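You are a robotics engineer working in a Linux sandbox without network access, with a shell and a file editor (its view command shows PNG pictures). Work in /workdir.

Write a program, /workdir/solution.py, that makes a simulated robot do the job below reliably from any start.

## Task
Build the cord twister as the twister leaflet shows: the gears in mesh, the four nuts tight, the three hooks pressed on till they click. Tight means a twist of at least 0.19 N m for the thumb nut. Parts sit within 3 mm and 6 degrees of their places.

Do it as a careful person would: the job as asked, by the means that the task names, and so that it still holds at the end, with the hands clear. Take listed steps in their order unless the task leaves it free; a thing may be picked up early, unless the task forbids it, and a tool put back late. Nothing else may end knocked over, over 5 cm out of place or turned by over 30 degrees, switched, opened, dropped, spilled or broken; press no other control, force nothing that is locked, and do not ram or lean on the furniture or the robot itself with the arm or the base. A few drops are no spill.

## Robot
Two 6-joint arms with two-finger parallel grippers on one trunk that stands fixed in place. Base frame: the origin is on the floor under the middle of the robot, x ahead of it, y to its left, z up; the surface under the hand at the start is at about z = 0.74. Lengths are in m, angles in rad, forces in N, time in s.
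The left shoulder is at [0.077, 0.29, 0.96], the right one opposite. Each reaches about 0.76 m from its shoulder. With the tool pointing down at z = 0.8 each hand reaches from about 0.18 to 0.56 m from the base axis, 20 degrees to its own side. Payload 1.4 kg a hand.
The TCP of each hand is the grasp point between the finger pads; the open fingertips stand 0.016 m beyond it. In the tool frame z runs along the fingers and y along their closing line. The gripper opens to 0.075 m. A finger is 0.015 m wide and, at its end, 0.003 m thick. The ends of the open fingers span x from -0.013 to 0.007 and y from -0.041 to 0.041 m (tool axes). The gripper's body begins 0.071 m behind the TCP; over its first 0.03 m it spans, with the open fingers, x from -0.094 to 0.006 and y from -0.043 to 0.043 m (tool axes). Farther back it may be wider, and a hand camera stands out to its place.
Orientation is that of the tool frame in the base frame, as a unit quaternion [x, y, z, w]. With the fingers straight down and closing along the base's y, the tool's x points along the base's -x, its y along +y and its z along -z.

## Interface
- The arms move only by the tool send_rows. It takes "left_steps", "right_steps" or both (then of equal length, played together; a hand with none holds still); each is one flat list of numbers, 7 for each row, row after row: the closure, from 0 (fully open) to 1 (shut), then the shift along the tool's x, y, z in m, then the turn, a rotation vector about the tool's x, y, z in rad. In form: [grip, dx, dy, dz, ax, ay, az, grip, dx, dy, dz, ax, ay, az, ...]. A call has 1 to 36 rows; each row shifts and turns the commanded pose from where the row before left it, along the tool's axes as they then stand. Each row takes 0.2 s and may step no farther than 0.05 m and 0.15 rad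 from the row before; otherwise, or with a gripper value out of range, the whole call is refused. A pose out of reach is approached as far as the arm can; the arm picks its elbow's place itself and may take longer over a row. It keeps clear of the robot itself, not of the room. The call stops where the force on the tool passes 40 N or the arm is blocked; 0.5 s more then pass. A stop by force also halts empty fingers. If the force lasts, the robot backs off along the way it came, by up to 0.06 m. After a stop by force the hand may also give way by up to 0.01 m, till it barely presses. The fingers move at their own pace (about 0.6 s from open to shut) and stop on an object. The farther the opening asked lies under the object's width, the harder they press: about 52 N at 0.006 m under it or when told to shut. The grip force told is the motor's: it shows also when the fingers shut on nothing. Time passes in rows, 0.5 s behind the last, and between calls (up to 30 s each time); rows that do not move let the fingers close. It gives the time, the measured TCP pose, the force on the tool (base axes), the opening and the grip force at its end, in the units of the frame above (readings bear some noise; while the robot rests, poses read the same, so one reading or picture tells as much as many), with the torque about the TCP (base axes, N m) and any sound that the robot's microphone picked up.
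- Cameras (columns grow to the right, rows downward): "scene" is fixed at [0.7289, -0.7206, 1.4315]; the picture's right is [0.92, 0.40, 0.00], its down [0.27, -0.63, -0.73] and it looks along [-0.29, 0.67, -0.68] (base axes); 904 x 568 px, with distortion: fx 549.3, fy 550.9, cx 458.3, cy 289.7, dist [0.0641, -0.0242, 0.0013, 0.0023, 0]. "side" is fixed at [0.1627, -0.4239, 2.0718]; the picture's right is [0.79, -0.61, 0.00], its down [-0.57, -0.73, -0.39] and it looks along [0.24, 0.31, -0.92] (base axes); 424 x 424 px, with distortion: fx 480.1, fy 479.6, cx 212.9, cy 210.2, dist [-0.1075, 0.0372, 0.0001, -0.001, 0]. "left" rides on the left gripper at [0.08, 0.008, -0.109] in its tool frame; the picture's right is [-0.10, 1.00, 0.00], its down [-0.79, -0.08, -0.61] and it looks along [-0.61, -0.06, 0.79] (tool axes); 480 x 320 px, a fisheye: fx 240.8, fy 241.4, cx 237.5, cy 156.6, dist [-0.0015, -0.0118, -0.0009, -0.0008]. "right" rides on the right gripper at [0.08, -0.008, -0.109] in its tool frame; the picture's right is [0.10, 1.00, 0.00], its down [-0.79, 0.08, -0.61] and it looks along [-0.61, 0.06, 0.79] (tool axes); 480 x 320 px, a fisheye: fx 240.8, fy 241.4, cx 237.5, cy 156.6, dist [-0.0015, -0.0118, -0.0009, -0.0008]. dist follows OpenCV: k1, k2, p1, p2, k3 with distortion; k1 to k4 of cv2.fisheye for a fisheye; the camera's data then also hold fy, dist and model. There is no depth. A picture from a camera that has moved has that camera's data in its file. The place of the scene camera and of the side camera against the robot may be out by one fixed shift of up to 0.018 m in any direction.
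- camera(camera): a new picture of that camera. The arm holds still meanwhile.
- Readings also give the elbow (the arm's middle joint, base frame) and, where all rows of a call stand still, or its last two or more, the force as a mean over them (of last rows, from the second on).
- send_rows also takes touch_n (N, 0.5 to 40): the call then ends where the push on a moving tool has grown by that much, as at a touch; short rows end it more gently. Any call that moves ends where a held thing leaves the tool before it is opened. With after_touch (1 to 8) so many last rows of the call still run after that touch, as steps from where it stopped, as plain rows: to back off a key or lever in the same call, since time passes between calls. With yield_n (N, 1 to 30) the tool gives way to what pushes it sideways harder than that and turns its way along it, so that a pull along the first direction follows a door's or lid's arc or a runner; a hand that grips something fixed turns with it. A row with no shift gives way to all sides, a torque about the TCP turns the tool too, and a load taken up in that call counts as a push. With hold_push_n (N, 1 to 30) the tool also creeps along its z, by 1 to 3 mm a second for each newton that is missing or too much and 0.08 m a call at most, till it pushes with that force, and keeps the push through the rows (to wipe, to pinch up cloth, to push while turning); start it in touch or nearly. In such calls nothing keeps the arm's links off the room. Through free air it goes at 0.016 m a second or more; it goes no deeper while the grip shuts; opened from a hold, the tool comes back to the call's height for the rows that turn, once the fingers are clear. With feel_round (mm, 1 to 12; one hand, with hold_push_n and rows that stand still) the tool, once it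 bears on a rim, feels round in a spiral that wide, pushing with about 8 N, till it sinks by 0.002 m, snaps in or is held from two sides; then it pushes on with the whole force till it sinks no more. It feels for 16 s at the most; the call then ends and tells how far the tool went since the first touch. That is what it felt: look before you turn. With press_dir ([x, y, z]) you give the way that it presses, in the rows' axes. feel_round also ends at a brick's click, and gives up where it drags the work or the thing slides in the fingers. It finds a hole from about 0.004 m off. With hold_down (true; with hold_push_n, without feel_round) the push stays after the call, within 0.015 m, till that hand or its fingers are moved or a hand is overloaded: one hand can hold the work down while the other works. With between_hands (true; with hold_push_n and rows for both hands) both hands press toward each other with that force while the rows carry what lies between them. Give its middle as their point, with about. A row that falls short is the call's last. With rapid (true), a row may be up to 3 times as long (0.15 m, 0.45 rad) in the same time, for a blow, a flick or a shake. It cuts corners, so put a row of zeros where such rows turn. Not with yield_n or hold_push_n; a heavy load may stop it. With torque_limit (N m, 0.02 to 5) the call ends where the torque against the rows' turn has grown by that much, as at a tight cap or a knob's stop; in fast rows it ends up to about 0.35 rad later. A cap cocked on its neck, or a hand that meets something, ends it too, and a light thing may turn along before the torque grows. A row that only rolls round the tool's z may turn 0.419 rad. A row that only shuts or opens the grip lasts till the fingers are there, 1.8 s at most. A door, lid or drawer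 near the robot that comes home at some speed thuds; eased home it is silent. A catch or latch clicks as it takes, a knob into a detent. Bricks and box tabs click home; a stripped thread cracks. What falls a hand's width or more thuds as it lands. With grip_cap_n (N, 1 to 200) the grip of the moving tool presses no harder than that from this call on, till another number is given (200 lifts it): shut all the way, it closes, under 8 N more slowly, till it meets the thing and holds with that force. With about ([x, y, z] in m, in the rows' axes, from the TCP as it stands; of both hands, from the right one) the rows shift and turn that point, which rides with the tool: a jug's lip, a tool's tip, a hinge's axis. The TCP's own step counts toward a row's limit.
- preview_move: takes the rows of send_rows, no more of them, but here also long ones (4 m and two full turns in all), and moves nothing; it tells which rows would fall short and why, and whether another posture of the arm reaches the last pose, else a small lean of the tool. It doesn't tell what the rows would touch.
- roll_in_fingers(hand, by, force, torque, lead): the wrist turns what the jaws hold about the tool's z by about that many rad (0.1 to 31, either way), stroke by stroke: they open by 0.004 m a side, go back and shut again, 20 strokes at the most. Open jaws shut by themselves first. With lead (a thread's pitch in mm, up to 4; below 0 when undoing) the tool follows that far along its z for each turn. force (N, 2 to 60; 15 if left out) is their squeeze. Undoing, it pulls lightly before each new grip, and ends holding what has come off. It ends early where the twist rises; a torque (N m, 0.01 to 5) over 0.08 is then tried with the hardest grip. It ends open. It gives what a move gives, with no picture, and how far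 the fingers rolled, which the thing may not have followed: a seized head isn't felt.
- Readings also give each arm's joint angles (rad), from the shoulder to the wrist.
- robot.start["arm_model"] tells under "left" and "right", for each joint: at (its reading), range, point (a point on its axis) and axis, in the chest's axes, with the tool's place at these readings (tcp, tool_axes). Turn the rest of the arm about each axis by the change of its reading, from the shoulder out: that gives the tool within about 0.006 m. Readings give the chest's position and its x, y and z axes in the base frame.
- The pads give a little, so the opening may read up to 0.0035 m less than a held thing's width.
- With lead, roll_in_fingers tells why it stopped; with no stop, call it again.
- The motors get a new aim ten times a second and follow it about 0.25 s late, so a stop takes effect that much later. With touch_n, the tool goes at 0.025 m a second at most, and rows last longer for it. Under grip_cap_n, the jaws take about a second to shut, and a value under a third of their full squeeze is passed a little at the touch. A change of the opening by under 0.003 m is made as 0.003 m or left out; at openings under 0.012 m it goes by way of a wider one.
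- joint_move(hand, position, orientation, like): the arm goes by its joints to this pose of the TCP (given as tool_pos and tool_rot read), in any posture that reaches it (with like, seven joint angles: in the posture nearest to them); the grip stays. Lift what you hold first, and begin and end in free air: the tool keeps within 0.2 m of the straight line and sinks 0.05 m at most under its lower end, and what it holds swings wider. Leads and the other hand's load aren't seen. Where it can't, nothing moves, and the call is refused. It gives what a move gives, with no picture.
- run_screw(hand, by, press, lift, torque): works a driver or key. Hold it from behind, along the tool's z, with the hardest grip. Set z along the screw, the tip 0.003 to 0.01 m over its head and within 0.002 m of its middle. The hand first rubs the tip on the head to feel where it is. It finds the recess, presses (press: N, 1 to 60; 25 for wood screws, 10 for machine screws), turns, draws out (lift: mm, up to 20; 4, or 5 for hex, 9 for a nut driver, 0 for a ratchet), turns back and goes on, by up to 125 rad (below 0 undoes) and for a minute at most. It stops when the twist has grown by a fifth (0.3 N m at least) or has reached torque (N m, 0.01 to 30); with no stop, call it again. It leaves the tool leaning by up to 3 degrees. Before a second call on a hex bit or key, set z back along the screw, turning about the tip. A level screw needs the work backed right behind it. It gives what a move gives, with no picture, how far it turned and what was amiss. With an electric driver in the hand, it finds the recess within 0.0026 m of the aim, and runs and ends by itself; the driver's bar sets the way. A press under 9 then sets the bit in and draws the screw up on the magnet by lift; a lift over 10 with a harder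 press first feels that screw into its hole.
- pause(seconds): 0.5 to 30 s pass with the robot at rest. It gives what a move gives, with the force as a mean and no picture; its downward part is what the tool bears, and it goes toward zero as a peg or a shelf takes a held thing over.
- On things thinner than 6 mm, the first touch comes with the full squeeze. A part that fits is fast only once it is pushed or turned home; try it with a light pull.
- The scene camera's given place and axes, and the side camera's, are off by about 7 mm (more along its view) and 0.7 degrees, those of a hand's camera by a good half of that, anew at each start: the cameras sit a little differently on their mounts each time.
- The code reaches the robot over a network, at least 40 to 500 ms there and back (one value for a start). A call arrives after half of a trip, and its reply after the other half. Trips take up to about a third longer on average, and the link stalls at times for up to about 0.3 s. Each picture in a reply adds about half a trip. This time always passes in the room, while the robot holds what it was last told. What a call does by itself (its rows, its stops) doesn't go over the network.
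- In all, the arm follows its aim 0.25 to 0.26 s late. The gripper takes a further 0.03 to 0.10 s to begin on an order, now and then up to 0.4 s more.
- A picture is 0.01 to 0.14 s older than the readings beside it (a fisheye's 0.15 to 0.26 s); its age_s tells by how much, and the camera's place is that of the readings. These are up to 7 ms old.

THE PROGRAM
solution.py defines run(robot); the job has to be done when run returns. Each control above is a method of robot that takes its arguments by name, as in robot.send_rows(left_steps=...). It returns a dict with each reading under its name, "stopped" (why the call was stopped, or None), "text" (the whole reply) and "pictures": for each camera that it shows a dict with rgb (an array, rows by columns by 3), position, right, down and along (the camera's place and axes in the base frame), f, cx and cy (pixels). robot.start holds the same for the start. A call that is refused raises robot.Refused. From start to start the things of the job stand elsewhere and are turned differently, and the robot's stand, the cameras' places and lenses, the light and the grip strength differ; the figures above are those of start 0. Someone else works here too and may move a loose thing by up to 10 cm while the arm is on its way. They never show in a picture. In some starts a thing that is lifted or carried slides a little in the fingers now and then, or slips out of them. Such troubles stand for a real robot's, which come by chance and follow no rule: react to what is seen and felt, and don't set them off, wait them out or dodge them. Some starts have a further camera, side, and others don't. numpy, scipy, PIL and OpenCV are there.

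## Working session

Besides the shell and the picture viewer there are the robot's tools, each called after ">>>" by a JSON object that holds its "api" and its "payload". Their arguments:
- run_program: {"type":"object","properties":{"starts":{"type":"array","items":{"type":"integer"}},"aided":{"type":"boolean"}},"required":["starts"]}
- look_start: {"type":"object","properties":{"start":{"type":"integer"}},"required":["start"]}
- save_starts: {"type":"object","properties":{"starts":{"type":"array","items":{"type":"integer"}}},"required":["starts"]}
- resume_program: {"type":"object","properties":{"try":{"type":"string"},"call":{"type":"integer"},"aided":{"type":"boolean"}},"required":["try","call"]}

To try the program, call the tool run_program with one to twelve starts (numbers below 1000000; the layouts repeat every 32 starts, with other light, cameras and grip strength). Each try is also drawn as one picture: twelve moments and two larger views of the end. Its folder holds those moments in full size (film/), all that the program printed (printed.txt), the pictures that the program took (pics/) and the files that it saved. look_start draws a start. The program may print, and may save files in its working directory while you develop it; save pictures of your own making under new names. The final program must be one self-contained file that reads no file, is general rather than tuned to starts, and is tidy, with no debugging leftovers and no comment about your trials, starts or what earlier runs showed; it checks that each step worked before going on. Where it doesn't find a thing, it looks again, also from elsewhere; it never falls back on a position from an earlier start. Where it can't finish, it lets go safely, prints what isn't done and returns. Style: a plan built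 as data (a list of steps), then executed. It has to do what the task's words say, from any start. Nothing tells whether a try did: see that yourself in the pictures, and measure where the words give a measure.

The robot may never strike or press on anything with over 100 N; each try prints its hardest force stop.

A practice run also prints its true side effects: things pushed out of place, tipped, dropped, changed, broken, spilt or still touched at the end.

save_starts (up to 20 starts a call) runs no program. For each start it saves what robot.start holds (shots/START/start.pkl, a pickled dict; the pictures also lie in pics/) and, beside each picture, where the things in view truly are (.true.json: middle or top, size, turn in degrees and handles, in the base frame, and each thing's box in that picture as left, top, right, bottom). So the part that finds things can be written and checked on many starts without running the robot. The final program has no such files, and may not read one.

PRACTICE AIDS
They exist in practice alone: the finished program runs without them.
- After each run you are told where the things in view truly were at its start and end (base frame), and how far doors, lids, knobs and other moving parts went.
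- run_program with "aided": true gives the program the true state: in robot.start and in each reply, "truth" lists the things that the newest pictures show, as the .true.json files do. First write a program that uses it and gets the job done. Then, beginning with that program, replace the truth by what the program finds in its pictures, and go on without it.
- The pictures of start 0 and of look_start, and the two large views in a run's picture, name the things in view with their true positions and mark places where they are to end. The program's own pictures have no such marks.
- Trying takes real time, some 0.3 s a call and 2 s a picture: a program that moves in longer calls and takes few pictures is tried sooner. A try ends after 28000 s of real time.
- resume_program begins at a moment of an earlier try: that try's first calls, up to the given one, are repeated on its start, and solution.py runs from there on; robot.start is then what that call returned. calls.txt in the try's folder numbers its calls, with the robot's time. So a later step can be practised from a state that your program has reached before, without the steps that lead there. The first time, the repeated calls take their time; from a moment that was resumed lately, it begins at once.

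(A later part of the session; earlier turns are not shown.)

```bash
cd /workdir; cat src/a_head.py src/b_arm.py src/c_shape.py src/d_parts.py
```

```text
"""Builds the cord twister with two arms, guided by the hand cameras."""
import copy
import functools
import itertools

import cv2
import numpy as np
from scipy.linalg import block_diag
from scipy.spatial import ConvexHull
from scipy.spatial.transform import Rotation

MM = 0.001
DEG = np.pi / 180
UP = np.array([0.0, 0.0, 1.0])


class Trouble(Exception):
    """A step did not work out; the message says what was seen or felt."""


# ---------------------------------------------------------------- poses

def unit(v):
    v = np.asarray(v, float)
    return v / (np.linalg.norm(v, axis=-1, keepdims=True) + 1e-12)


def wrap(angle, period=2 * np.pi):
    return (angle + period / 2) % period - period / 2


def turn(vector):
    """Rotation matrices of rotation vectors."""
    vector = np.array(vector, float)
    if vector.ndim == 1:
        return cv2.Rodrigues(vector)[0]
    return Rotation.from_rotvec(vector.reshape(-1, 3)).as_matrix().reshape(vector.shape + (3,))


def turn_vector(matrix):
    return Rotation.from_matrix(matrix[..., :3, :3]).as_rotvec()


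def about(axis, angle):
    return turn(np.multiply.outer(angle, np.eye(3)["xyz".index(axis)]))


def pose(rotation=np.eye(3), place=(0, 0, 0)):
    rotation, place = np.asarray(rotation, float), np.asarray(place, float)
    result = np.zeros(np.broadcast_shapes(rotation.shape[:-2], place.shape[:-1]) + (4, 4))
    result[..., :3, :3], result[..., :3, 3], result[..., 3, 3] = rotation, place, 1
    return result


def inverse(frame):
    back = np.swapaxes(frame[..., :3, :3], -1, -2)
    return pose(back, -(back @ frame[..., :3, 3:])[..., 0])


def apply(frame, points):
    moved = np.asarray(points, float) @ np.swapaxes(frame[..., :3, :3], -1, -2)
    return moved + (frame[..., None, :3, 3] if frame.ndim > 2 and np.ndim(points) > 1 else frame[..., :3, 3])


def shifted(frame, shift):
    return pose(frame[..., :3, :3], frame[..., :3, 3] + shift)


def nudged(frame, step):
    """The frame shifted by step[:3] and turned about its origin by step[3:], in its parent's axes."""
    step = np.asarray(step, float)
    return pose(turn(step[..., 3:]) @ frame[..., :3, :3], frame[..., :3, 3] + step[..., :3])


def difference(frame, other):
    """The step that nudges other into frame."""
    spin = turn_vector(frame[..., :3, :3] @ np.swapaxes(other[..., :3, :3], -1, -2))
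    return np.concatenate([frame[..., :3, 3] - other[..., :3, 3], spin], -1)


def swung(frame, centre, vector):
    """The frame turned about the point centre."""
    rotation = turn(vector)
    return pose(rotation, centre - rotation @ centre) @ frame


def heading(vector):
    return np.arctan2(vector[..., 1], vector[..., 0])


def tool_axes(yaw, tilt):
    """Fingers down, then tipped by tilt toward the heading yaw; the closing line stays level."""
    return about("z", yaw) @ about("y", np.pi - np.asarray(tilt))


def align(source, target):
    """The least rotation vector that takes the direction source to target."""
    axis = np.cross(unit(source), unit(target))
    return unit(axis) * np.arctan2(np.linalg.norm(axis), unit(source) @ unit(target))


def spread(place, spin):
    """Covariance of a pose from its standard deviations."""
    return np.diag(np.r_[np.broadcast_to(place, 3), np.broadcast_to(spin, 3)] ** 2.0)


def jacobian(function, x, h=1e-6):
    value = function(x)
    return value, np.stack([(function(x + h * e) - value) / h for e in np.eye(len(x))], -1)


def grid(*axes):
    return [a.ravel() for a in np.meshgrid(*axes, indexing="ij")]


# ---------------------------------------------------------------- arm

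class Arm:
    """Closed-form kinematics. Joints: heading, shoulder, elbow, wrist pitch, wrist sway, roll."""

    def __init__(self, model, chest):
        used = [0, 1, 3, 4, 5, 6]
        at, limits = np.array(model["at"])[used], np.array(model["range"])[used] + [0.05, -0.05]
        point = np.array(model["point"])[used] + chest
        axes = Rotation.from_matrix(np.array(model["tool_axes"]).T).as_matrix()
        self.start = pose(axes, np.array(model["tcp"]) + chest)
        self.root = np.r_[point[0, :2], point[1, 2]]
        self.stand_off = np.linalg.norm(point[1] - self.root)
        self.upper, self.fore = np.linalg.norm(point[2:4] - point[1:3], axis=1)
        self.crook = at[2] - np.linalg.norm(align(point[2] - point[1], point[3] - point[2]))
        sway_axis = unit(np.array(model["axis"])[used][4])
        wrist = point[4] + sway_axis * ((point[3] - point[4]) @ sway_axis)
        self.neck = np.linalg.norm(wrist - point[3])
        self.reach = axes.T @ (self.start[:3, 3] - wrist) * [1, 0, 1]
        self.low = np.r_[-2.0, limits[1, 0], self.crook + 0.28, limits[3, 0], limits[4, 0] - np.pi / 2, limits[5, 0]]
        self.high = np.r_[2.0, limits[1:4, 1], limits[4, 1] - np.pi / 2, limits[5, 1]]

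    @staticmethod
    def _plane(angle):
        out = np.stack([np.cos(angle), np.sin(angle), 0 * angle], -1)
        return out, np.cross(UP, out), lambda a: np.sin(a)[..., None] * out + np.cos(a)[..., None] * UP

    def forward(self, joints):
        head, shoulder, elbow, pitch, sway, roll = np.moveaxis(np.asarray(joints, float), -1, 0)
        out, side, lean = self._plane(head)
        total = shoulder + elbow + pitch
        wrist = (self.root + self.stand_off * out + self.upper * lean(shoulder)
                 + self.fore * lean(shoulder + elbow - self.crook) + self.neck * lean(total))
        z = np.cos(sway)[..., None] * lean(total) + np.sin(sway)[..., None] * side
        level = lean(total + np.pi / 2)
        x = np.cos(roll)[..., None] * level + np.sin(roll)[..., None] * np.cross(z, level)
        axes = np.stack([x, np.cross(z, x), z], -1)
        return pose(axes, wrist + axes @ self.reach)

    def joints(self, frame):
        x, z = frame[..., :3, 0], frame[..., :3, 2]
        wrist = frame[..., :3, 3] - frame[..., :3, :3] @ self.reach - self.root
        head = heading(wrist)
        out, side, lean = self._plane(head)
        total = np.arctan2((z * out).sum(-1), z[..., 2]) % (2 * np.pi)
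        sway = np.arcsin(np.clip((z * side).sum(-1), -1, 1))
        level = lean(total + np.pi / 2)
        roll = np.arctan2((x * np.cross(z, level)).sum(-1), (x * level).sum(-1))
        link = wrist - self.stand_off * out - self.neck * lean(total)
        cosine = ((link ** 2).sum(-1) - self.upper ** 2 - self.fore ** 2) / (2 * self.upper * self.fore)
        bend = np.arccos(np.clip(cosine, -1, 1))
        shoulder = (np.arctan2((link * out).sum(-1), link[..., 2])
                    - np.arctan2(self.fore * np.sin(bend), self.upper + self.fore * np.cos(bend)))
        elbow = bend + self.crook
        return np.stack([head, shoulder, elbow, total - shoulder - elbow, sway, roll], -1)

    def margin(self, joints):
        """How far the nearest joint is from its end; below zero out of reach."""
        return np.minimum(joints - self.low, self.high - joints).min(-1)


# ---------------------------------------------------------------- shapes

WIRE_RADIUS = 1.0 * MM


def box(low, high):
    return np.array(list(itertools.product(*zip(low, high))), float)


def path_marks(points, spacing=2.0):
    """Evenly spread points with their directions along a polyline."""
    points = np.asarray(points, float)
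    lengths = np.r_[0, np.cumsum(np.linalg.norm(np.diff(points, axis=0), axis=1))]
    count = max(2, int(round(lengths[-1] / spacing)))
    at = (np.arange(count) + 0.5) * lengths[-1] / count
    piece = np.searchsorted(lengths, at) - 1
    direction = unit(points[piece + 1] - points[piece])
    return np.c_[points[piece] + direction * (at - lengths[piece])[:, None], direction]


def ring_marks(x, y, z, radius, spacing=2.0):
    count = max(10, int(2 * np.pi * radius / spacing))
    angle = (np.arange(count) + 0.5) * 2 * np.pi / count
    cos, sin = np.cos(angle), np.sin(angle)
    return np.c_[x + radius * cos, y + radius * sin, z + 0 * cos, -sin, cos, 0 * cos]


def square_marks(half_x, half_y, z, spacing=4.0):
    corners = [(half_x * a, half_y * b, z) for a, b in ((1, 1), (-1, 1), (-1, -1), (1, -1), (1, 1))]
    return np.vstack([path_marks(corners[i:i + 2], spacing)[1:-1] for i in range(4)])


class Shape:
    """A solid of upright cylinders (x, y, bottom, top, radius) and convex hulls, given in mm.

    marks are points and directions of its sharp edges, and sides the cylinders whose outline shows.
    wire is the middle line of a thin wire on it. bulk is a plainer shape around it, for keeping clear of it.
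    """

    def __init__(self, cylinders=(), hulls=(), marks=(), sides=None, wire=None, bulk=None):
        self.bulk = bulk or self
        self.wire = np.zeros((0, 6)) if wire is None else path_marks(wire) * [MM, MM, MM, 1, 1, 1]
        self.cylinders = np.array(cylinders, float).reshape(-1, 5) * MM
        self.sides = self.cylinders if sides is None else np.array(sides, float).reshape(-1, 5) * MM
        self.corners = [np.array(corners, float) * MM for corners in hulls]
        self.hulls = [np.unique(ConvexHull(c).equations.round(7), axis=0) for c in self.corners]
        self.marks = np.vstack([np.zeros((0, 6)), *marks]) * [MM, MM, MM, 1, 1, 1]
        rims = [ring_marks(x, y, z, r, 5 * MM)[:, :3] for x, y, low, top, r in self.cylinders
                for z in np.linspace(low, top, 2 + int((top - low) / 0.012))]
        self.skin = np.vstack(rims + self.corners + [self.wire[:, :3]])
        self.low, self.high = self.skin.min(0), self.skin.max(0)
        self.middle = (self.low + self.high) / 2
        self.radius = np.linalg.norm(self.skin - self.middle, axis=1).max()

    def edges(self, eye):
        across = np.c_[WIRE_RADIUS * unit(np.cross(self.wire[:, 3:], eye - self.wire[:, :3])), 0 * self.wire[:, 3:]]
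        found = [self.marks, self.wire + across, self.wire - across]
        for x, y, low, top, radius in self.sides:
            offset = eye[:2] - (x, y)
            half = np.arccos(min(radius / (np.linalg.norm(offset) + 1e-9), 1))
            count = max(2, int((top - low) / (2 * MM)))
            z = low + (np.arange(count) + 0.5) * (top - low) / count
            for angle in heading(offset) + np.array([-half, half]):
                found.append(np.c_[0 * z + x + radius * np.cos(angle), 0 * z + y + radius * np.sin(angle),
                                   z, 0 * z, 0 * z, 0 * z + 1])
        found = np.vstack(found)
        return found[:, :3], found[:, 3:]

    def hides(self, eye, points, grown=-0.2 * MM):
        """Which of the points lie behind the solid, seen from eye."""
        ray = points - eye
        ray = np.where(abs(ray) < 1e-9, 1e-9, ray)
        hidden = np.zeros(len(points), bool)
        for x, y, low, top, radius in self.cylinders:
            offset = eye[:2] - (x, y)
            a, b = (ray[:, :2] ** 2).sum(1), ray[:, :2] @ offset
            square = b * b - a * (offset @ offset - (radius + grown) ** 2)
            root = np.sqrt(np.maximum(square, 0))
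            ends = np.sort((np.array([low - grown, top + grown]) - eye[2]) / ray[:, 2:], axis=1)
            enter, leave = np.maximum((-b - root) / a, ends[:, 0]), np.minimum((-b + root) / a, ends[:, 1])
            hidden |= (square > 0) & (np.maximum(enter, 0) < np.minimum(leave, 1))
        for planes in self.hulls:
            slope = ray @ planes[:, :3].T
            slope = np.where(abs(slope) < 1e-12, 1e-12, slope)
            cut = (grown - planes[:, :3] @ eye - planes[:, 3]) / slope
            hidden |= np.where(slope < 0, cut, 0).max(1) < np.where(slope > 0, cut, 1).min(1).clip(None, 1)
        return hidden

    def distance(self, points):
        nearest = np.full(len(points), 1.0)
        for x, y, low, top, radius in self.cylinders:
            out = np.hypot(points[:, 0] - x, points[:, 1] - y) - radius
            over = np.maximum(low - points[:, 2], points[:, 2] - top)
            nearest = np.minimum(nearest, np.where((out > 0) & (over > 0), np.hypot(out, over), np.maximum(out, over)))
        for planes in self.hulls:
            nearest = np.minimum(nearest, (points @ planes[:, :3].T + planes[:, 3]).max(1))
        return nearest


class Body:
    """A shape at a pose that is known to within the covariance doubt."""

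    def __init__(self, shape, frame, doubt=None):
        self.shape, self.frame, self.doubt = shape, frame, doubt

    @property
    def middle(self):
        return apply(self.frame, self.shape.middle)

    def hides(self, eye, points, **grown):
        back = inverse(self.frame)
        return self.shape.hides(apply(back, eye), apply(back, points), **grown)

    def distance(self, points, horizon=0.06):
        """Distances to the body, exact as far as the horizon."""
        local, shape = apply(inverse(self.frame), points), self.shape.bulk
        near = ((local > shape.low - horizon) & (local < shape.high + horizon)).all(-1)
        found = np.full(near.shape, horizon)
        found[near] = np.minimum(shape.distance(local[near]), horizon)
        return found


# ---------------------------------------------------------------- the kit (mm)

TABLE_LEVEL, MAT_LEVEL, PLATE_LEVEL = 0.740, 0.748, 0.778
SHAFT_CIRCLE = 40.5
BUSHES = [(0.0, 0.0)] + [(SHAFT_CIRCLE * np.cos(a), SHAFT_CIRCLE * np.sin(a)) for a in np.radians([0, 120, 240])]
STUDS = [(58.0, 58.0), (58.0, -58.0), (-58.0, 58.0), (-58.0, -58.0)]
BUSH_TOP, STUD_TOP = 12.2, 54.3

BASE = Shape(
    cylinders=[(x, y, 0, BUSH_TOP, 9.3) for x, y in BUSHES] + [(x, y, 0, STUD_TOP, 2.8) for x, y in STUDS],
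    hulls=[box((-78, -78, -8), (78, 78, 0))],
    marks=[square_marks(78, 78, 0), square_marks(78, 78, -8)]
    + [ring_marks(x, y, z, r) for x, y in BUSHES for z, r in ((0, 9.3), (BUSH_TOP, 9.3), (BUSH_TOP, 3.5))],
    sides=[(x, y, 0, BUSH_TOP, 9.3) for x, y in BUSHES])


def gear_shape(teeth, root, tip, bottom, top, hub_top, height):
    hub, shaft = 7.9, 3.7
    flank = np.array([(root, -2.15), (tip, -1.0), (tip, 1.0), (root, 2.15)])
    marks = [ring_marks(0, 0, z, r) for z, r in ((top, hub), (hub_top, hub), (hub_top, shaft), (height, 2.3))]
    hulls = []
    for spin in about("z", np.arange(teeth) * 2 * np.pi / teeth):
        faces = [np.c_[flank, [z] * 4] @ spin.T for z in (bottom, top)]
        hulls.append(np.vstack(faces))
        for a, b, c, d in faces:
            marks += [path_marks([a, b]), path_marks([c, d]), np.r_[(b + c) / 2, unit(c - b)][None]]
    round_parts = [(0, 0, 0, height, shaft), (0, 0, top, hub_top, hub)]
    return Shape(round_parts + [(0, 0, bottom, top, root)], hulls, marks,
                 sides=[(0, 0, 1, bottom, shaft), round_parts[1], (0, 0, hub_top, height - 2, shaft)],
                 bulk=Shape(round_parts + [(0, 0, bottom, top, tip)]))


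DRIVE_GEAR = gear_shape(20, 22.0, 27.0, 34.0, 43.2, 54.5, 70.0)
SMALL_GEAR = gear_shape(12, 12.0, 16.9, 11.7, 20.8, 32.2, 52.0)
SPACER = Shape([(0, 0, 0, 35.5, 7.9)], marks=[ring_marks(0, 0, z, r) for z in (0, 35.5) for r in (7.9, 3.8)])
NUT = Shape([(0, 0, 0, 6, 6.9), (0, 0, 6, 14, 12.4)],
            marks=[ring_marks(0, 0, z, r) for z, r in ((0, 3.1), (0, 6.9), (6, 6.9), (6, 12.4), (14, 12.4), (14, 3.1))])
HOOK = Shape([(0, 0, 0, 17, 8.7)], marks=[ring_marks(0, 0, z, r) for z, r in ((0, 3.9), (0, 8.7), (17, 8.7))],
             wire=[(0, 0, 17), (0, 0, 23.5)] + [(6.9 * np.cos(a), 0, 33.2 + 6.9 * np.sin(a))
                                                for a in np.radians(np.arange(-45, 176, 20))],
             bulk=Shape([(0, 0, 0, 17, 8.7), (0, 0, 17, 25, 1.5), (0, 0, 25, 41, 8)]))
COVER = Shape(
    cylinders=[(0, 0, 4, 22.5, 10.8)], hulls=[box((-72, -72, 0), (72, 72, 4))],
    marks=[square_marks(72, 72, 0), square_marks(72, 72, 4)]
    + [ring_marks(0, 0, z, r) for z, r in ((4, 10.8), (22.5, 10.8), (22.5, 4.3))]
    + [ring_marks(x, y, 4, 3.7) for x, y in STUDS] + [ring_marks(x, y, 4, 6.9) for x, y in BUSHES[1:]])

# The work station, in the axes of the base.
MAT = Shape(hulls=[box((-205, -322, -60), (125, 320, -30))])
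STOPS = Shape(hulls=[box((-88, -88, -30), (88, 88, -13))])
RACK = Shape(hulls=[box((-171, 155, -30), (85, 195.5, 8))])
RACK_HOLES = [(-25, 175), (-85, 175), (-145, 175)]
RAILS = Shape(hulls=[box((-25, -268, -30), (95, -180, -14))])
LEAFLET = Shape(hulls=[[(x, y, z) for y in (-212, 212) for x, z in ((0, 0), (158, 276), (212, 0))]])
LEAFLET_PLACE = np.array([175, 38, -36]) * MM
TABLE = Shape(hulls=[box((-245, -1000, -136), (1000, 1000, -38))])

# The robot's own stand, in the robot's axes.
STAND = Shape(cylinders=[(60, y, 850, 1000, 60) for y in (-300, 300)],
              hulls=[box((-100, -436, 808), (163, 436, 852)), box((-100, -110, 600), (110, 110, 808))])
```

```bash
cd /workdir; cat src/e_vision.py src/f_hand.py
```

```text
# ---------------------------------------------------------------- pictures

class Shot:
    """One picture with its lens, the camera's pose and the bodies of the hand that took it."""

    def __init__(self, picture):
        self.rgb = np.asarray(picture["rgb"])
        self.focal = np.array([picture["f"], picture.get("fy", picture["f"])], float)
        self.centre = np.array([picture["cx"], picture["cy"]], float)
        self.lens = np.array(picture.get("dist", np.zeros(5)), float)
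        self.fisheye = picture.get("model") == "fisheye"
        axes = np.array([picture["right"], picture["down"], picture["along"]], float).T
        self.told = pose(Rotation.from_matrix(axes).as_matrix(), picture["position"])
        self.frame, self.blockers = self.told, []
        self.prepare()

    def prepare(self):
        self.image = cv2.GaussianBlur(self.rgb.astype(np.float32), (0, 0), 0.7)
        across, down = (cv2.Sobel(self.image, cv2.CV_32F, *order, scale=1 / 8) for order in ((1, 0), (0, 1)))
        xx, xy, yy = (across * across).sum(2), (across * down).sum(2), (down * down).sum(2)
        self.grain = np.sqrt(np.median(xx + yy))
        self.slant = np.dstack([xx - yy, 2 * xy]) / (xx + yy + (3 + 2 * self.grain) ** 2)[..., None]

    @property
    def eye(self):
        return self.frame[:3, 3]

    def from_tool(self):
        """The same shot in the axes of the tool that took it."""
        shot = copy.copy(self)
        shot.frame, shot.blockers = inverse(self.tool) @ self.frame, [Body(self.blockers[0].shape, pose())]
        return shot

    def pixels(self, points):
        local = (np.asarray(points) - self.eye) @ self.frame[:3, :3]
        x, y, z = np.moveaxis(local, -1, 0)
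        k = self.lens
        if self.fisheye:
            radius = np.hypot(x, y) + 1e-12
            angle = np.arctan2(radius, z)
            square = np.minimum(angle * angle, 2)
            gain = angle * (1 + square * (k[0] + square * (k[1] + square * (k[2] + square * k[3])))) / radius
            return np.stack([x * gain, y * gain], -1) * self.focal + self.centre
        x, y = x / np.maximum(z, 1e-3), y / np.maximum(z, 1e-3)
        square = np.minimum(x * x + y * y, 1.5)
        gain = 1 + square * (k[0] + square * (k[1] + square * k[4]))
        return np.stack([x * gain + 2 * k[2] * x * y + k[3] * (square + 2 * x * x),
                         y * gain + 2 * k[3] * x * y + k[2] * (square + 2 * y * y)], -1) * self.focal + self.centre

    def rays(self, pixels):
        matrix = np.array([[self.focal[0], 0, self.centre[0]], [0, self.focal[1], self.centre[1]], [0, 0, 1]])
        straighten = cv2.fisheye.undistortPoints if self.fisheye else cv2.undistortPoints
        flat = straighten(np.array(pixels, float).reshape(-1, 1, 2), matrix, self.lens).reshape(-1, 2)
        return unit(np.c_[flat, np.ones(len(flat))]) @ self.frame[:3, :3].T

    def on_level(self, pixels, z):
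        rays = self.rays(pixels)
        return self.eye + rays * ((z - self.eye[2]) / np.minimum(rays[:, 2], -0.02))[:, None]

    def shows(self, points, others=(), grown=-0.2 * MM):
        """Which points are inside the picture and behind neither the hand nor the other bodies."""
        pixels = self.pixels(points)
        seen = ((pixels > 3) & (pixels < np.array(self.rgb.shape[1::-1]) - 4)).all(1)
        if self.fisheye:
            seen &= np.linalg.norm((pixels - self.centre) / self.focal, axis=1) < 1
        for body, margin in [(b, 1.5 * MM) for b in self.blockers] + [(b, grown) for b in others]:
            if seen.any():
                rays, centre = points[seen] - self.eye, body.middle - self.eye
                along = np.clip(rays @ centre / (rays * rays).sum(1), 0, 1)
                near = np.linalg.norm(along[:, None] * rays - centre, axis=1) < body.shape.radius + 2 * abs(margin)
                if near.any():
                    near = np.flatnonzero(seen)[near]
                    seen[near] = ~body.hides(self.eye, points[near], grown=margin)
        return seen

    def sample(self, pixels, image=None, smooth=cv2.INTER_LINEAR):
        image = self.image if image is None else image
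        pixels = np.asarray(pixels, np.float32)
        flat = pixels.reshape(-1, 1, 2) if pixels.ndim < 3 else pixels
        values = cv2.remap(image, flat, None, smooth, borderMode=cv2.BORDER_REPLICATE)
        return values.reshape(pixels.shape[:-1] + image.shape[2:])

    def outline(self, body, others=()):
        """The body's visible edge points, their pixels and edge normals, and the share in view."""
        eye = apply(inverse(body.frame), self.eye)
        local, directions = body.shape.edges(eye)
        facing = ~body.shape.hides(eye, local)
        local, directions = local[facing], directions[facing]
        seen = self.shows(apply(body.frame, local), others)
        local, directions = local[seen], directions[seen]
        pixels = self.pixels(apply(body.frame, local))
        along = unit(self.pixels(apply(body.frame, local + 1e-4 * directions)) - pixels)
        return local, pixels, np.c_[-along[:, 1], along[:, 0]], seen.mean()

    def agreement(self, pixels, normals):
        """Per edge point, from 1 on an edge that runs the right way to -1 on one that runs across."""
        double = np.c_[normals[:, 0] ** 2 - normals[:, 1] ** 2, 2 * normals[:, 0] * normals[:, 1]]
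        return (self.sample(pixels, self.slant) * double).sum(-1)

    def nearest_edges(self, pixels, normals, sigma):
        """Offsets to the likeliest edge along each normal, and how much each one counts."""
        steps = np.arange(-np.ceil(2.5 * sigma) - 0.5, np.ceil(2.5 * sigma) + 0.51, 0.5)
        lines = pixels[:, None] + steps[:, None] * normals[:, None]
        along = np.c_[normals[:, 1], -normals[:, 0]][:, None]
        colour = sum(self.sample(lines + k * along, smooth=cv2.INTER_CUBIC) for k in (-1, 0, 1)) / 3
        slope, steps = np.linalg.norm(colour[:, 2:] - colour[:, :-2], axis=2), steps[1:-1]
        peak = (slope[:, 1:-1] >= slope[:, :-2]) & (slope[:, 1:-1] > slope[:, 2:])
        score = peak * np.minimum(slope[:, 1:-1], 25) * np.exp(-0.5 * (steps[1:-1] / sigma) ** 2)
        row, best = np.arange(len(pixels)), score.argmax(1) + 1
        before, top, after = slope[row, best - 1], slope[row, best], slope[row, best + 1]
        offsets = steps[best] + np.clip(0.25 * (before - after) / np.minimum(before - 2 * top + after, -1e-6), -1, 1)
        return offsets, (score.max(1) > 0) * np.clip((top - 1 - self.grain) / 8, 0, 1)

    def match(self, body, others=()):
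        """How well the body's outline lies on edges of the picture (0 to 1), and the share in view."""
        _, pixels, normals, share = self.outline(body, others)
        if len(pixels) < 8:
            return 0.0, 0.0
        offsets, weights = self.nearest_edges(pixels, normals, 1.0)
        straight = self.agreement(pixels + offsets[:, None] * normals, normals)
        return float(np.mean(weights * np.exp(-(offsets / 1.1) ** 2) * np.clip(straight * 2, 0, 1))), share

    def slide(self, body, others=()):
        """The body's frame, moved across the line of sight within its doubt to where it fits best, and that fit."""
        _, pixels, normals, _ = self.outline(body, others)
        if len(pixels) < 8:
            return body.frame, 0.0
        middle = body.middle
        _, gain = jacobian(lambda step: self.pixels(middle + step), np.zeros(3))
        blur = gain @ body.doubt[:3, :3] @ gain.T + 0.01 * np.eye(2)
        reach = np.minimum(np.ceil(3 * np.sqrt(np.diag(blur) + 1)), 30)
        thin = slice(None, None, 1 + len(pixels) // 120)
        best = np.zeros(2)
        for xs, ys in ([np.arange(-r, r + 1, 2.0) for r in reach], [(-1, 0, 1)] * 2):
            shifts = best + np.stack(grid(xs, ys), -1)
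            score = self.agreement(pixels[thin] + shifts[:, None], normals[thin]).mean(1)
            score -= 0.012 * (shifts @ np.linalg.inv(blur + np.eye(2)) * shifts).sum(1)
            best = shifts[score.argmax()]
        return shifted(body.frame, body.doubt[:3, :3] @ gain.T @ np.linalg.solve(blur, best)), float(score.max())


def fit(body, shots, others=(), start=None, sigmas=(2.5, 1.8, 1.3, 1.0, 1.0), noise=1.2):
    """The body's pose and doubt after matching its edges in the shots, weighed against what was known."""
    moved = Body(body.shape, body.frame if start is None else start)
    known = np.linalg.inv(body.doubt)
    normal = known
    for sigma in sigmas:
        found = []
        for shot in shots:
            local, pixels, normals, _ = shot.outline(moved, others)
            if len(local) >= 8:
                offsets, weights = shot.nearest_edges(pixels, normals, sigma)
                targets = pixels + offsets[:, None] * normals
                weights = weights * np.clip(0.3 + 1.5 * shot.agreement(targets, normals), 0.05, 1)
                found.append((shot, local, normals, targets, weights))
        for _ in range(2):
            normal, pull = known, known @ difference(moved.frame, body.frame)
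            for shot, local, normals, targets, weights in found:
                points = apply(moved.frame, local)
                miss, slope = jacobian(lambda s: ((shot.pixels(points + s) - targets) * normals).sum(1), np.zeros(3))
                slope = np.c_[slope, np.cross(points - moved.frame[:3, 3], slope)]
                weights = weights / (1 + (miss / (0.5 * sigma)) ** 2) / noise ** 2
                normal, pull = normal + slope.T @ (weights[:, None] * slope), pull + slope.T @ (weights * miss)
            moved.frame = nudged(moved.frame, -np.linalg.solve(normal, pull))
    moved.doubt = np.linalg.inv(normal)
    return moved


def track(body, shot, others=()):
    """Follows a body into a new shot. Gives the body, how well it matches, and the share in view."""
    tries = [fit(body, [shot], others, start) for start in (body.frame, shot.slide(body, others)[0])]
    scores = [shot.match(found, others) for found in tries]
    best = int(scores[1][0] > scores[0][0] + 0.02)
    return tries[best], *scores[best]


# ---------------------------------------------------------------- hand

FINGER_BACK = np.array([(-7.2, 0, 16), (-17.7, 0, 5), (-27.2, 0, -10), (-36.6, 0, -25), (-46.9, 0, -40)])
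FINGER_OUTSIDE = np.array([(6.3, 2.3, 16), (6.8, 4.2, 3), (6.7, 6.6, -10), (8.4, 9.4, -22), (8.6, 14.7, -35),
                           (9.0, 20.3, -50)])
# Cross sections of a finger: z, then from and to in x, then its thickness.
FINGER_CUTS = np.array([(16, -7, 6.5, 3), (3, -17, 7, 4.8), (-10, -27, 7, 7.2), (-22, -35, 8, 10), (-40, -49, 9, 18),
                        (-55, -72, 9, 23), (-71, -94, 9, 25)])
OPENING = 75 * MM


def hand_shape(width):
    """Fingers and palm, as they block the hand camera's view."""
    hulls = [box((-94, -46, -105), (9, 46, -66))]
    for side, (a, b) in itertools.product((1, -1), ((0, 2), (2, 3), (3, 6))):
        hulls.append([(x, side * (width / MM / 2 + y), z) for z, back, front, thick in FINGER_CUTS[[a, b]]
                      for x in (back, front) for y in (0.6, thick)])
    return Shape(hulls=hulls)


@functools.lru_cache(maxsize=64)
def hand_balls(width):
    """Balls (x, y, z, radius) that fill the fingers, the palm and the wrist."""
    balls = []
    for z in (14.5, 11, 7, 3, -2, -7, -13, -20, -28, -38, -49, -61):
        back, front, thick = (np.interp(-z, -FINGER_CUTS[:, 0], FINGER_CUTS[:, k]) for k in (1, 2, 3))
        radius = thick / 2
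        count = int(np.ceil((front - back - thick) / max(3.5, 1.3 * radius))) + 1
        balls += [(x, side * (width / MM / 2 + radius), z, radius)
                  for x in np.linspace(back + radius, front - radius, count) for side in (1, -1)]
    balls += [(x, y, -84, 16) for x in np.linspace(-80, -8, 5) for y in np.linspace(-34, 34, 5)]
    balls += [(-44, 0, z, 36) for z in (-120, -150, -180)] + [(-44, 0, -225, 48), (-95, 0, -168, 40)]
    return np.array(balls) * MM


def camera_balls(camera):
    """Balls that fill the hand camera and its rod."""
    lens = camera[:3, 3] / MM
    housing = lens - 4 * camera[:3, 2]
    balls = [(*(housing + camera[:3, :3] @ corner), 8) for corner in box((-6, -6, -6), (6, 6, 6))]
    balls += [(*(lens + share * (np.array([-44, 0, -112]) - lens)), 6) for share in np.linspace(0.12, 0.75, 9)]
    return np.array(balls) * MM


class Hand:
    """Moves one arm. Its public poses are true ones; the motors' readings differ by the joint offsets."""

    def __init__(self, robot, side):
        start = robot.start
        self.robot, self.side = robot, side
        self.arm = Arm(start["arm_model"][side], np.array(start["chest position"]))
        self.told_mount = inverse(self.arm.start) @ Shot(start["pictures"][side]).told
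        self.mount, self.offsets, self.stand = self.told_mount, np.zeros(6), np.zeros(3)
        self.command = self.arm.start
        self.gap, self.load, self.part, self.exit = OPENING, None, None, None
        self.note(start)

    def note(self, reply):
        self.reply = reply
        self.reading = pose(Rotation.from_quat(reply[self.side + "_tool_rot"]).as_matrix(),
                            reply[self.side + "_tool_pos"])
        self.width = reply[self.side + "_grip_width"]
        self.force, self.torque = (np.array(reply[self.side + name]) for name in ("_contact_force", "_ft_torque"))

    def true(self, reading):
        return self.frame_at(self.arm.joints(reading))

    def joints(self, frame):
        return self.arm.joints(shifted(frame, -self.stand)) - self.offsets

    def frame_at(self, joints):
        return shifted(self.arm.forward(joints + self.offsets), self.stand)

    def margin(self, frame):
        return self.arm.margin(self.joints(frame))

    def balls(self, width, load=None):
        """Balls that fill the hand and the load, a body in the tool's axes."""
        balls = np.vstack([hand_balls(width), camera_balls(self.mount)])
        if load is None:
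            return balls
        skin = apply(load.frame, np.vstack([load.shape.bulk.skin, load.shape.marks[::8, :3]]))
        return np.vstack([balls, np.c_[skin, np.zeros(len(skin))]])

    def within_reach(self, frame):
        return self.frame_at(np.clip(self.joints(frame), self.arm.low, self.arm.high))

    @property
    def frame(self):
        return self.true(self.reading)

    @property
    def aim(self):
        return self.true(self.command)

    def rows(self, frames, gaps, stride, twist):
        """Rows that take the command through the frames, none longer than stride or twist."""
        rows, command = [], self.command
        joints = np.clip(self.joints(np.array(frames)), self.arm.low, self.arm.high)
        for target, gap in zip(self.arm.forward(joints), gaps):
            step = difference(target, command)
            count = int(np.ceil(max(np.linalg.norm(step[:3]) / stride, np.linalg.norm(step[3:]) / twist, 1e-9)))
            for _ in range(count):
                local = command[:3, :3].T @ step.reshape(2, 3).T / count
                command = nudged(command, step / count)
                rows.append(([float(np.clip(1 - gap / OPENING, 0, 1)), *local.T.ravel().tolist()], command))
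        return rows

    def play(self, frames, gaps=None, rest=0, stride=0.045, twist=0.14, **options):
        """Commands the frames in turn and rests for some rows. Gives why it stopped early, if it did."""
        frames = list(frames) + [frames[-1]] * rest
        gaps = list(np.broadcast_to(self.gap if gaps is None else gaps, len(frames) - rest))
        rows = self.rows(frames, gaps + gaps[-1:] * rest, stride, twist)
        for first in range(0, len(rows), 36):
            chunk = rows[first:first + 36]
            reply = self.robot.send_rows(**{self.side + "_steps": [x for row, _ in chunk for x in row]}, **options)
            self.note(reply)
            self.command, self.gap = chunk[-1][1], (1 - chunk[-1][0][0]) * OPENING
            if reply["stopped"] or "out of reach" in reply["text"]:
                self.command = self.reading
                return reply["stopped"] or "out of reach"
        return None

    def go(self, frames, rest=0, **options):
        """Moves through free air."""
        stopped = self.play(frames, rest=rest, **options)
        if stopped:
            raise Trouble(f"the {self.side} hand was stopped: {stopped}")

    def settle(self, target, within=0.5 * MM, tries=4):
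        """Corrects for the joints' friction till the hand is at the target."""
        for _ in range(tries):
            miss = difference(target, self.frame)
            if np.linalg.norm(miss[:3]) < within and np.linalg.norm(miss[3:]) < 12 * within:
                break
            self.go([nudged(self.aim, 0.75 * miss)], rest=2)

    def lower(self, bottom, step=3 * MM):
        """Lowers the hand till it is held up, or down to the height bottom. Gives how far its aim went beyond."""
        free = None
        while self.frame[2, 3] > bottom:
            before = self.frame[2, 3]
            self.go([shifted(self.aim, -step * UP)], rest=2, stride=4 * MM)
            lag = self.frame[2, 3] - self.aim[2, 3]
            if free is None:
                free = lag
            elif lag - free > 4 * MM or (lag - free > 1.5 * MM and before - self.frame[2, 3] < 0.3 * step):
                return lag - free
        return 0

    def withdraw(self):
        """Goes straight back to where the hand last was in free air."""
        if self.exit is not None:
            self.go([self.exit], rest=3, stride=8 * MM, twist=0.05)
            self.exit = None

    def set_gap(self, gap, **options):
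        self.go([self.aim], gaps=gap, **options)

    def look(self):
        shot = Shot(self.robot.camera(camera=self.side)["pictures"][self.side])
        shot.hand, shot.width, shot.reading = self, self.width, shot.told @ inverse(self.told_mount)
        self.place_shot(shot)
        return shot

    def place_shot(self, shot):
        shot.tool = self.true(shot.reading)
        shot.frame = shot.tool @ self.mount
        shot.blockers = [Body(hand_shape(shot.width), shot.tool)]


def find_mount(hand, shots):
    """The camera's true place on the hand, and its doubt, from the outline of the dark fingers."""
    def outline(shot, mount):
        shot.frame = mount
        marks, inward = [], []
        for side in (1, -1):
            for line, way in ((FINGER_BACK, side), (FINGER_OUTSIDE, -side)):
                if line is FINGER_OUTSIDE or shot.width > 30 * MM:
                    marks.append(path_marks((line + (0, shot.width / MM / 2 + 0.6, 0)) * (1, side, 1), 2.5))
                    inward += [way] * len(marks[-1])
        points, directions = np.vstack(marks)[:, :3] * MM, np.vstack(marks)[:, 3:]
        pixels = shot.pixels(points)
        along = unit(shot.pixels(points + 1e-4 * directions) - pixels)
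        normals = np.c_[-along[:, 1], along[:, 0]]
        return points, pixels, normals * (np.sign(normals[:, 0]) * inward)[:, None]

    def darkening(shot, pixels, normals, half):
        return (shot.sample(pixels - half * normals) - shot.sample(pixels + half * normals)).mean(-1)

    shifts = np.stack(grid(np.arange(-24, 25.0), np.arange(-24, 25.0)), -1)
    score = 0
    for shot in shots:
        _, pixels, normals = outline(shot, hand.told_mount)
        score = score + darkening(shot, pixels + shifts[:, None], normals, 3).clip(-30, 30).mean(1)
    sideways = -shifts[score.argmax()] / shots[0].focal * np.linalg.norm(hand.told_mount[:3, 3])
    mount = shifted(hand.told_mount, hand.told_mount[:3, :2] @ sideways)
    known = np.linalg.inv(spread(4 * MM, 0.35 * DEG))
    for sigma in (5, 4, 3, 2, 1.5, 1, 1):
        normal, pull = known, known @ difference(mount, hand.told_mount)
        for shot in shots:
            points, pixels, normals = outline(shot, mount)
            steps = np.arange(-2 * sigma, 2 * sigma + 0.01, 0.1)
            contrast = darkening(shot, pixels + steps[:, None, None] * normals, normals, 0.8)
            best = (contrast * np.exp(-0.1 * (steps / sigma) ** 2)[:, None]).argmax(0)
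            targets = pixels + steps[best, None] * normals

            def misses(step):
                shot.frame = nudged(mount, step)
                return ((shot.pixels(points) - targets) * normals).sum(1)

            miss, slope = jacobian(misses, np.zeros(6))
            weights = np.clip(contrast.max(0) / 12 - 0.2, 0, 1) / (1 + (miss / (0.6 * sigma)) ** 2) / len(shots)
            normal, pull = normal + slope.T @ (weights[:, None] * slope), pull + slope.T @ (weights * miss)
        mount = nudged(mount, -np.linalg.solve(normal, pull))
    return mount, np.linalg.inv(normal)
```

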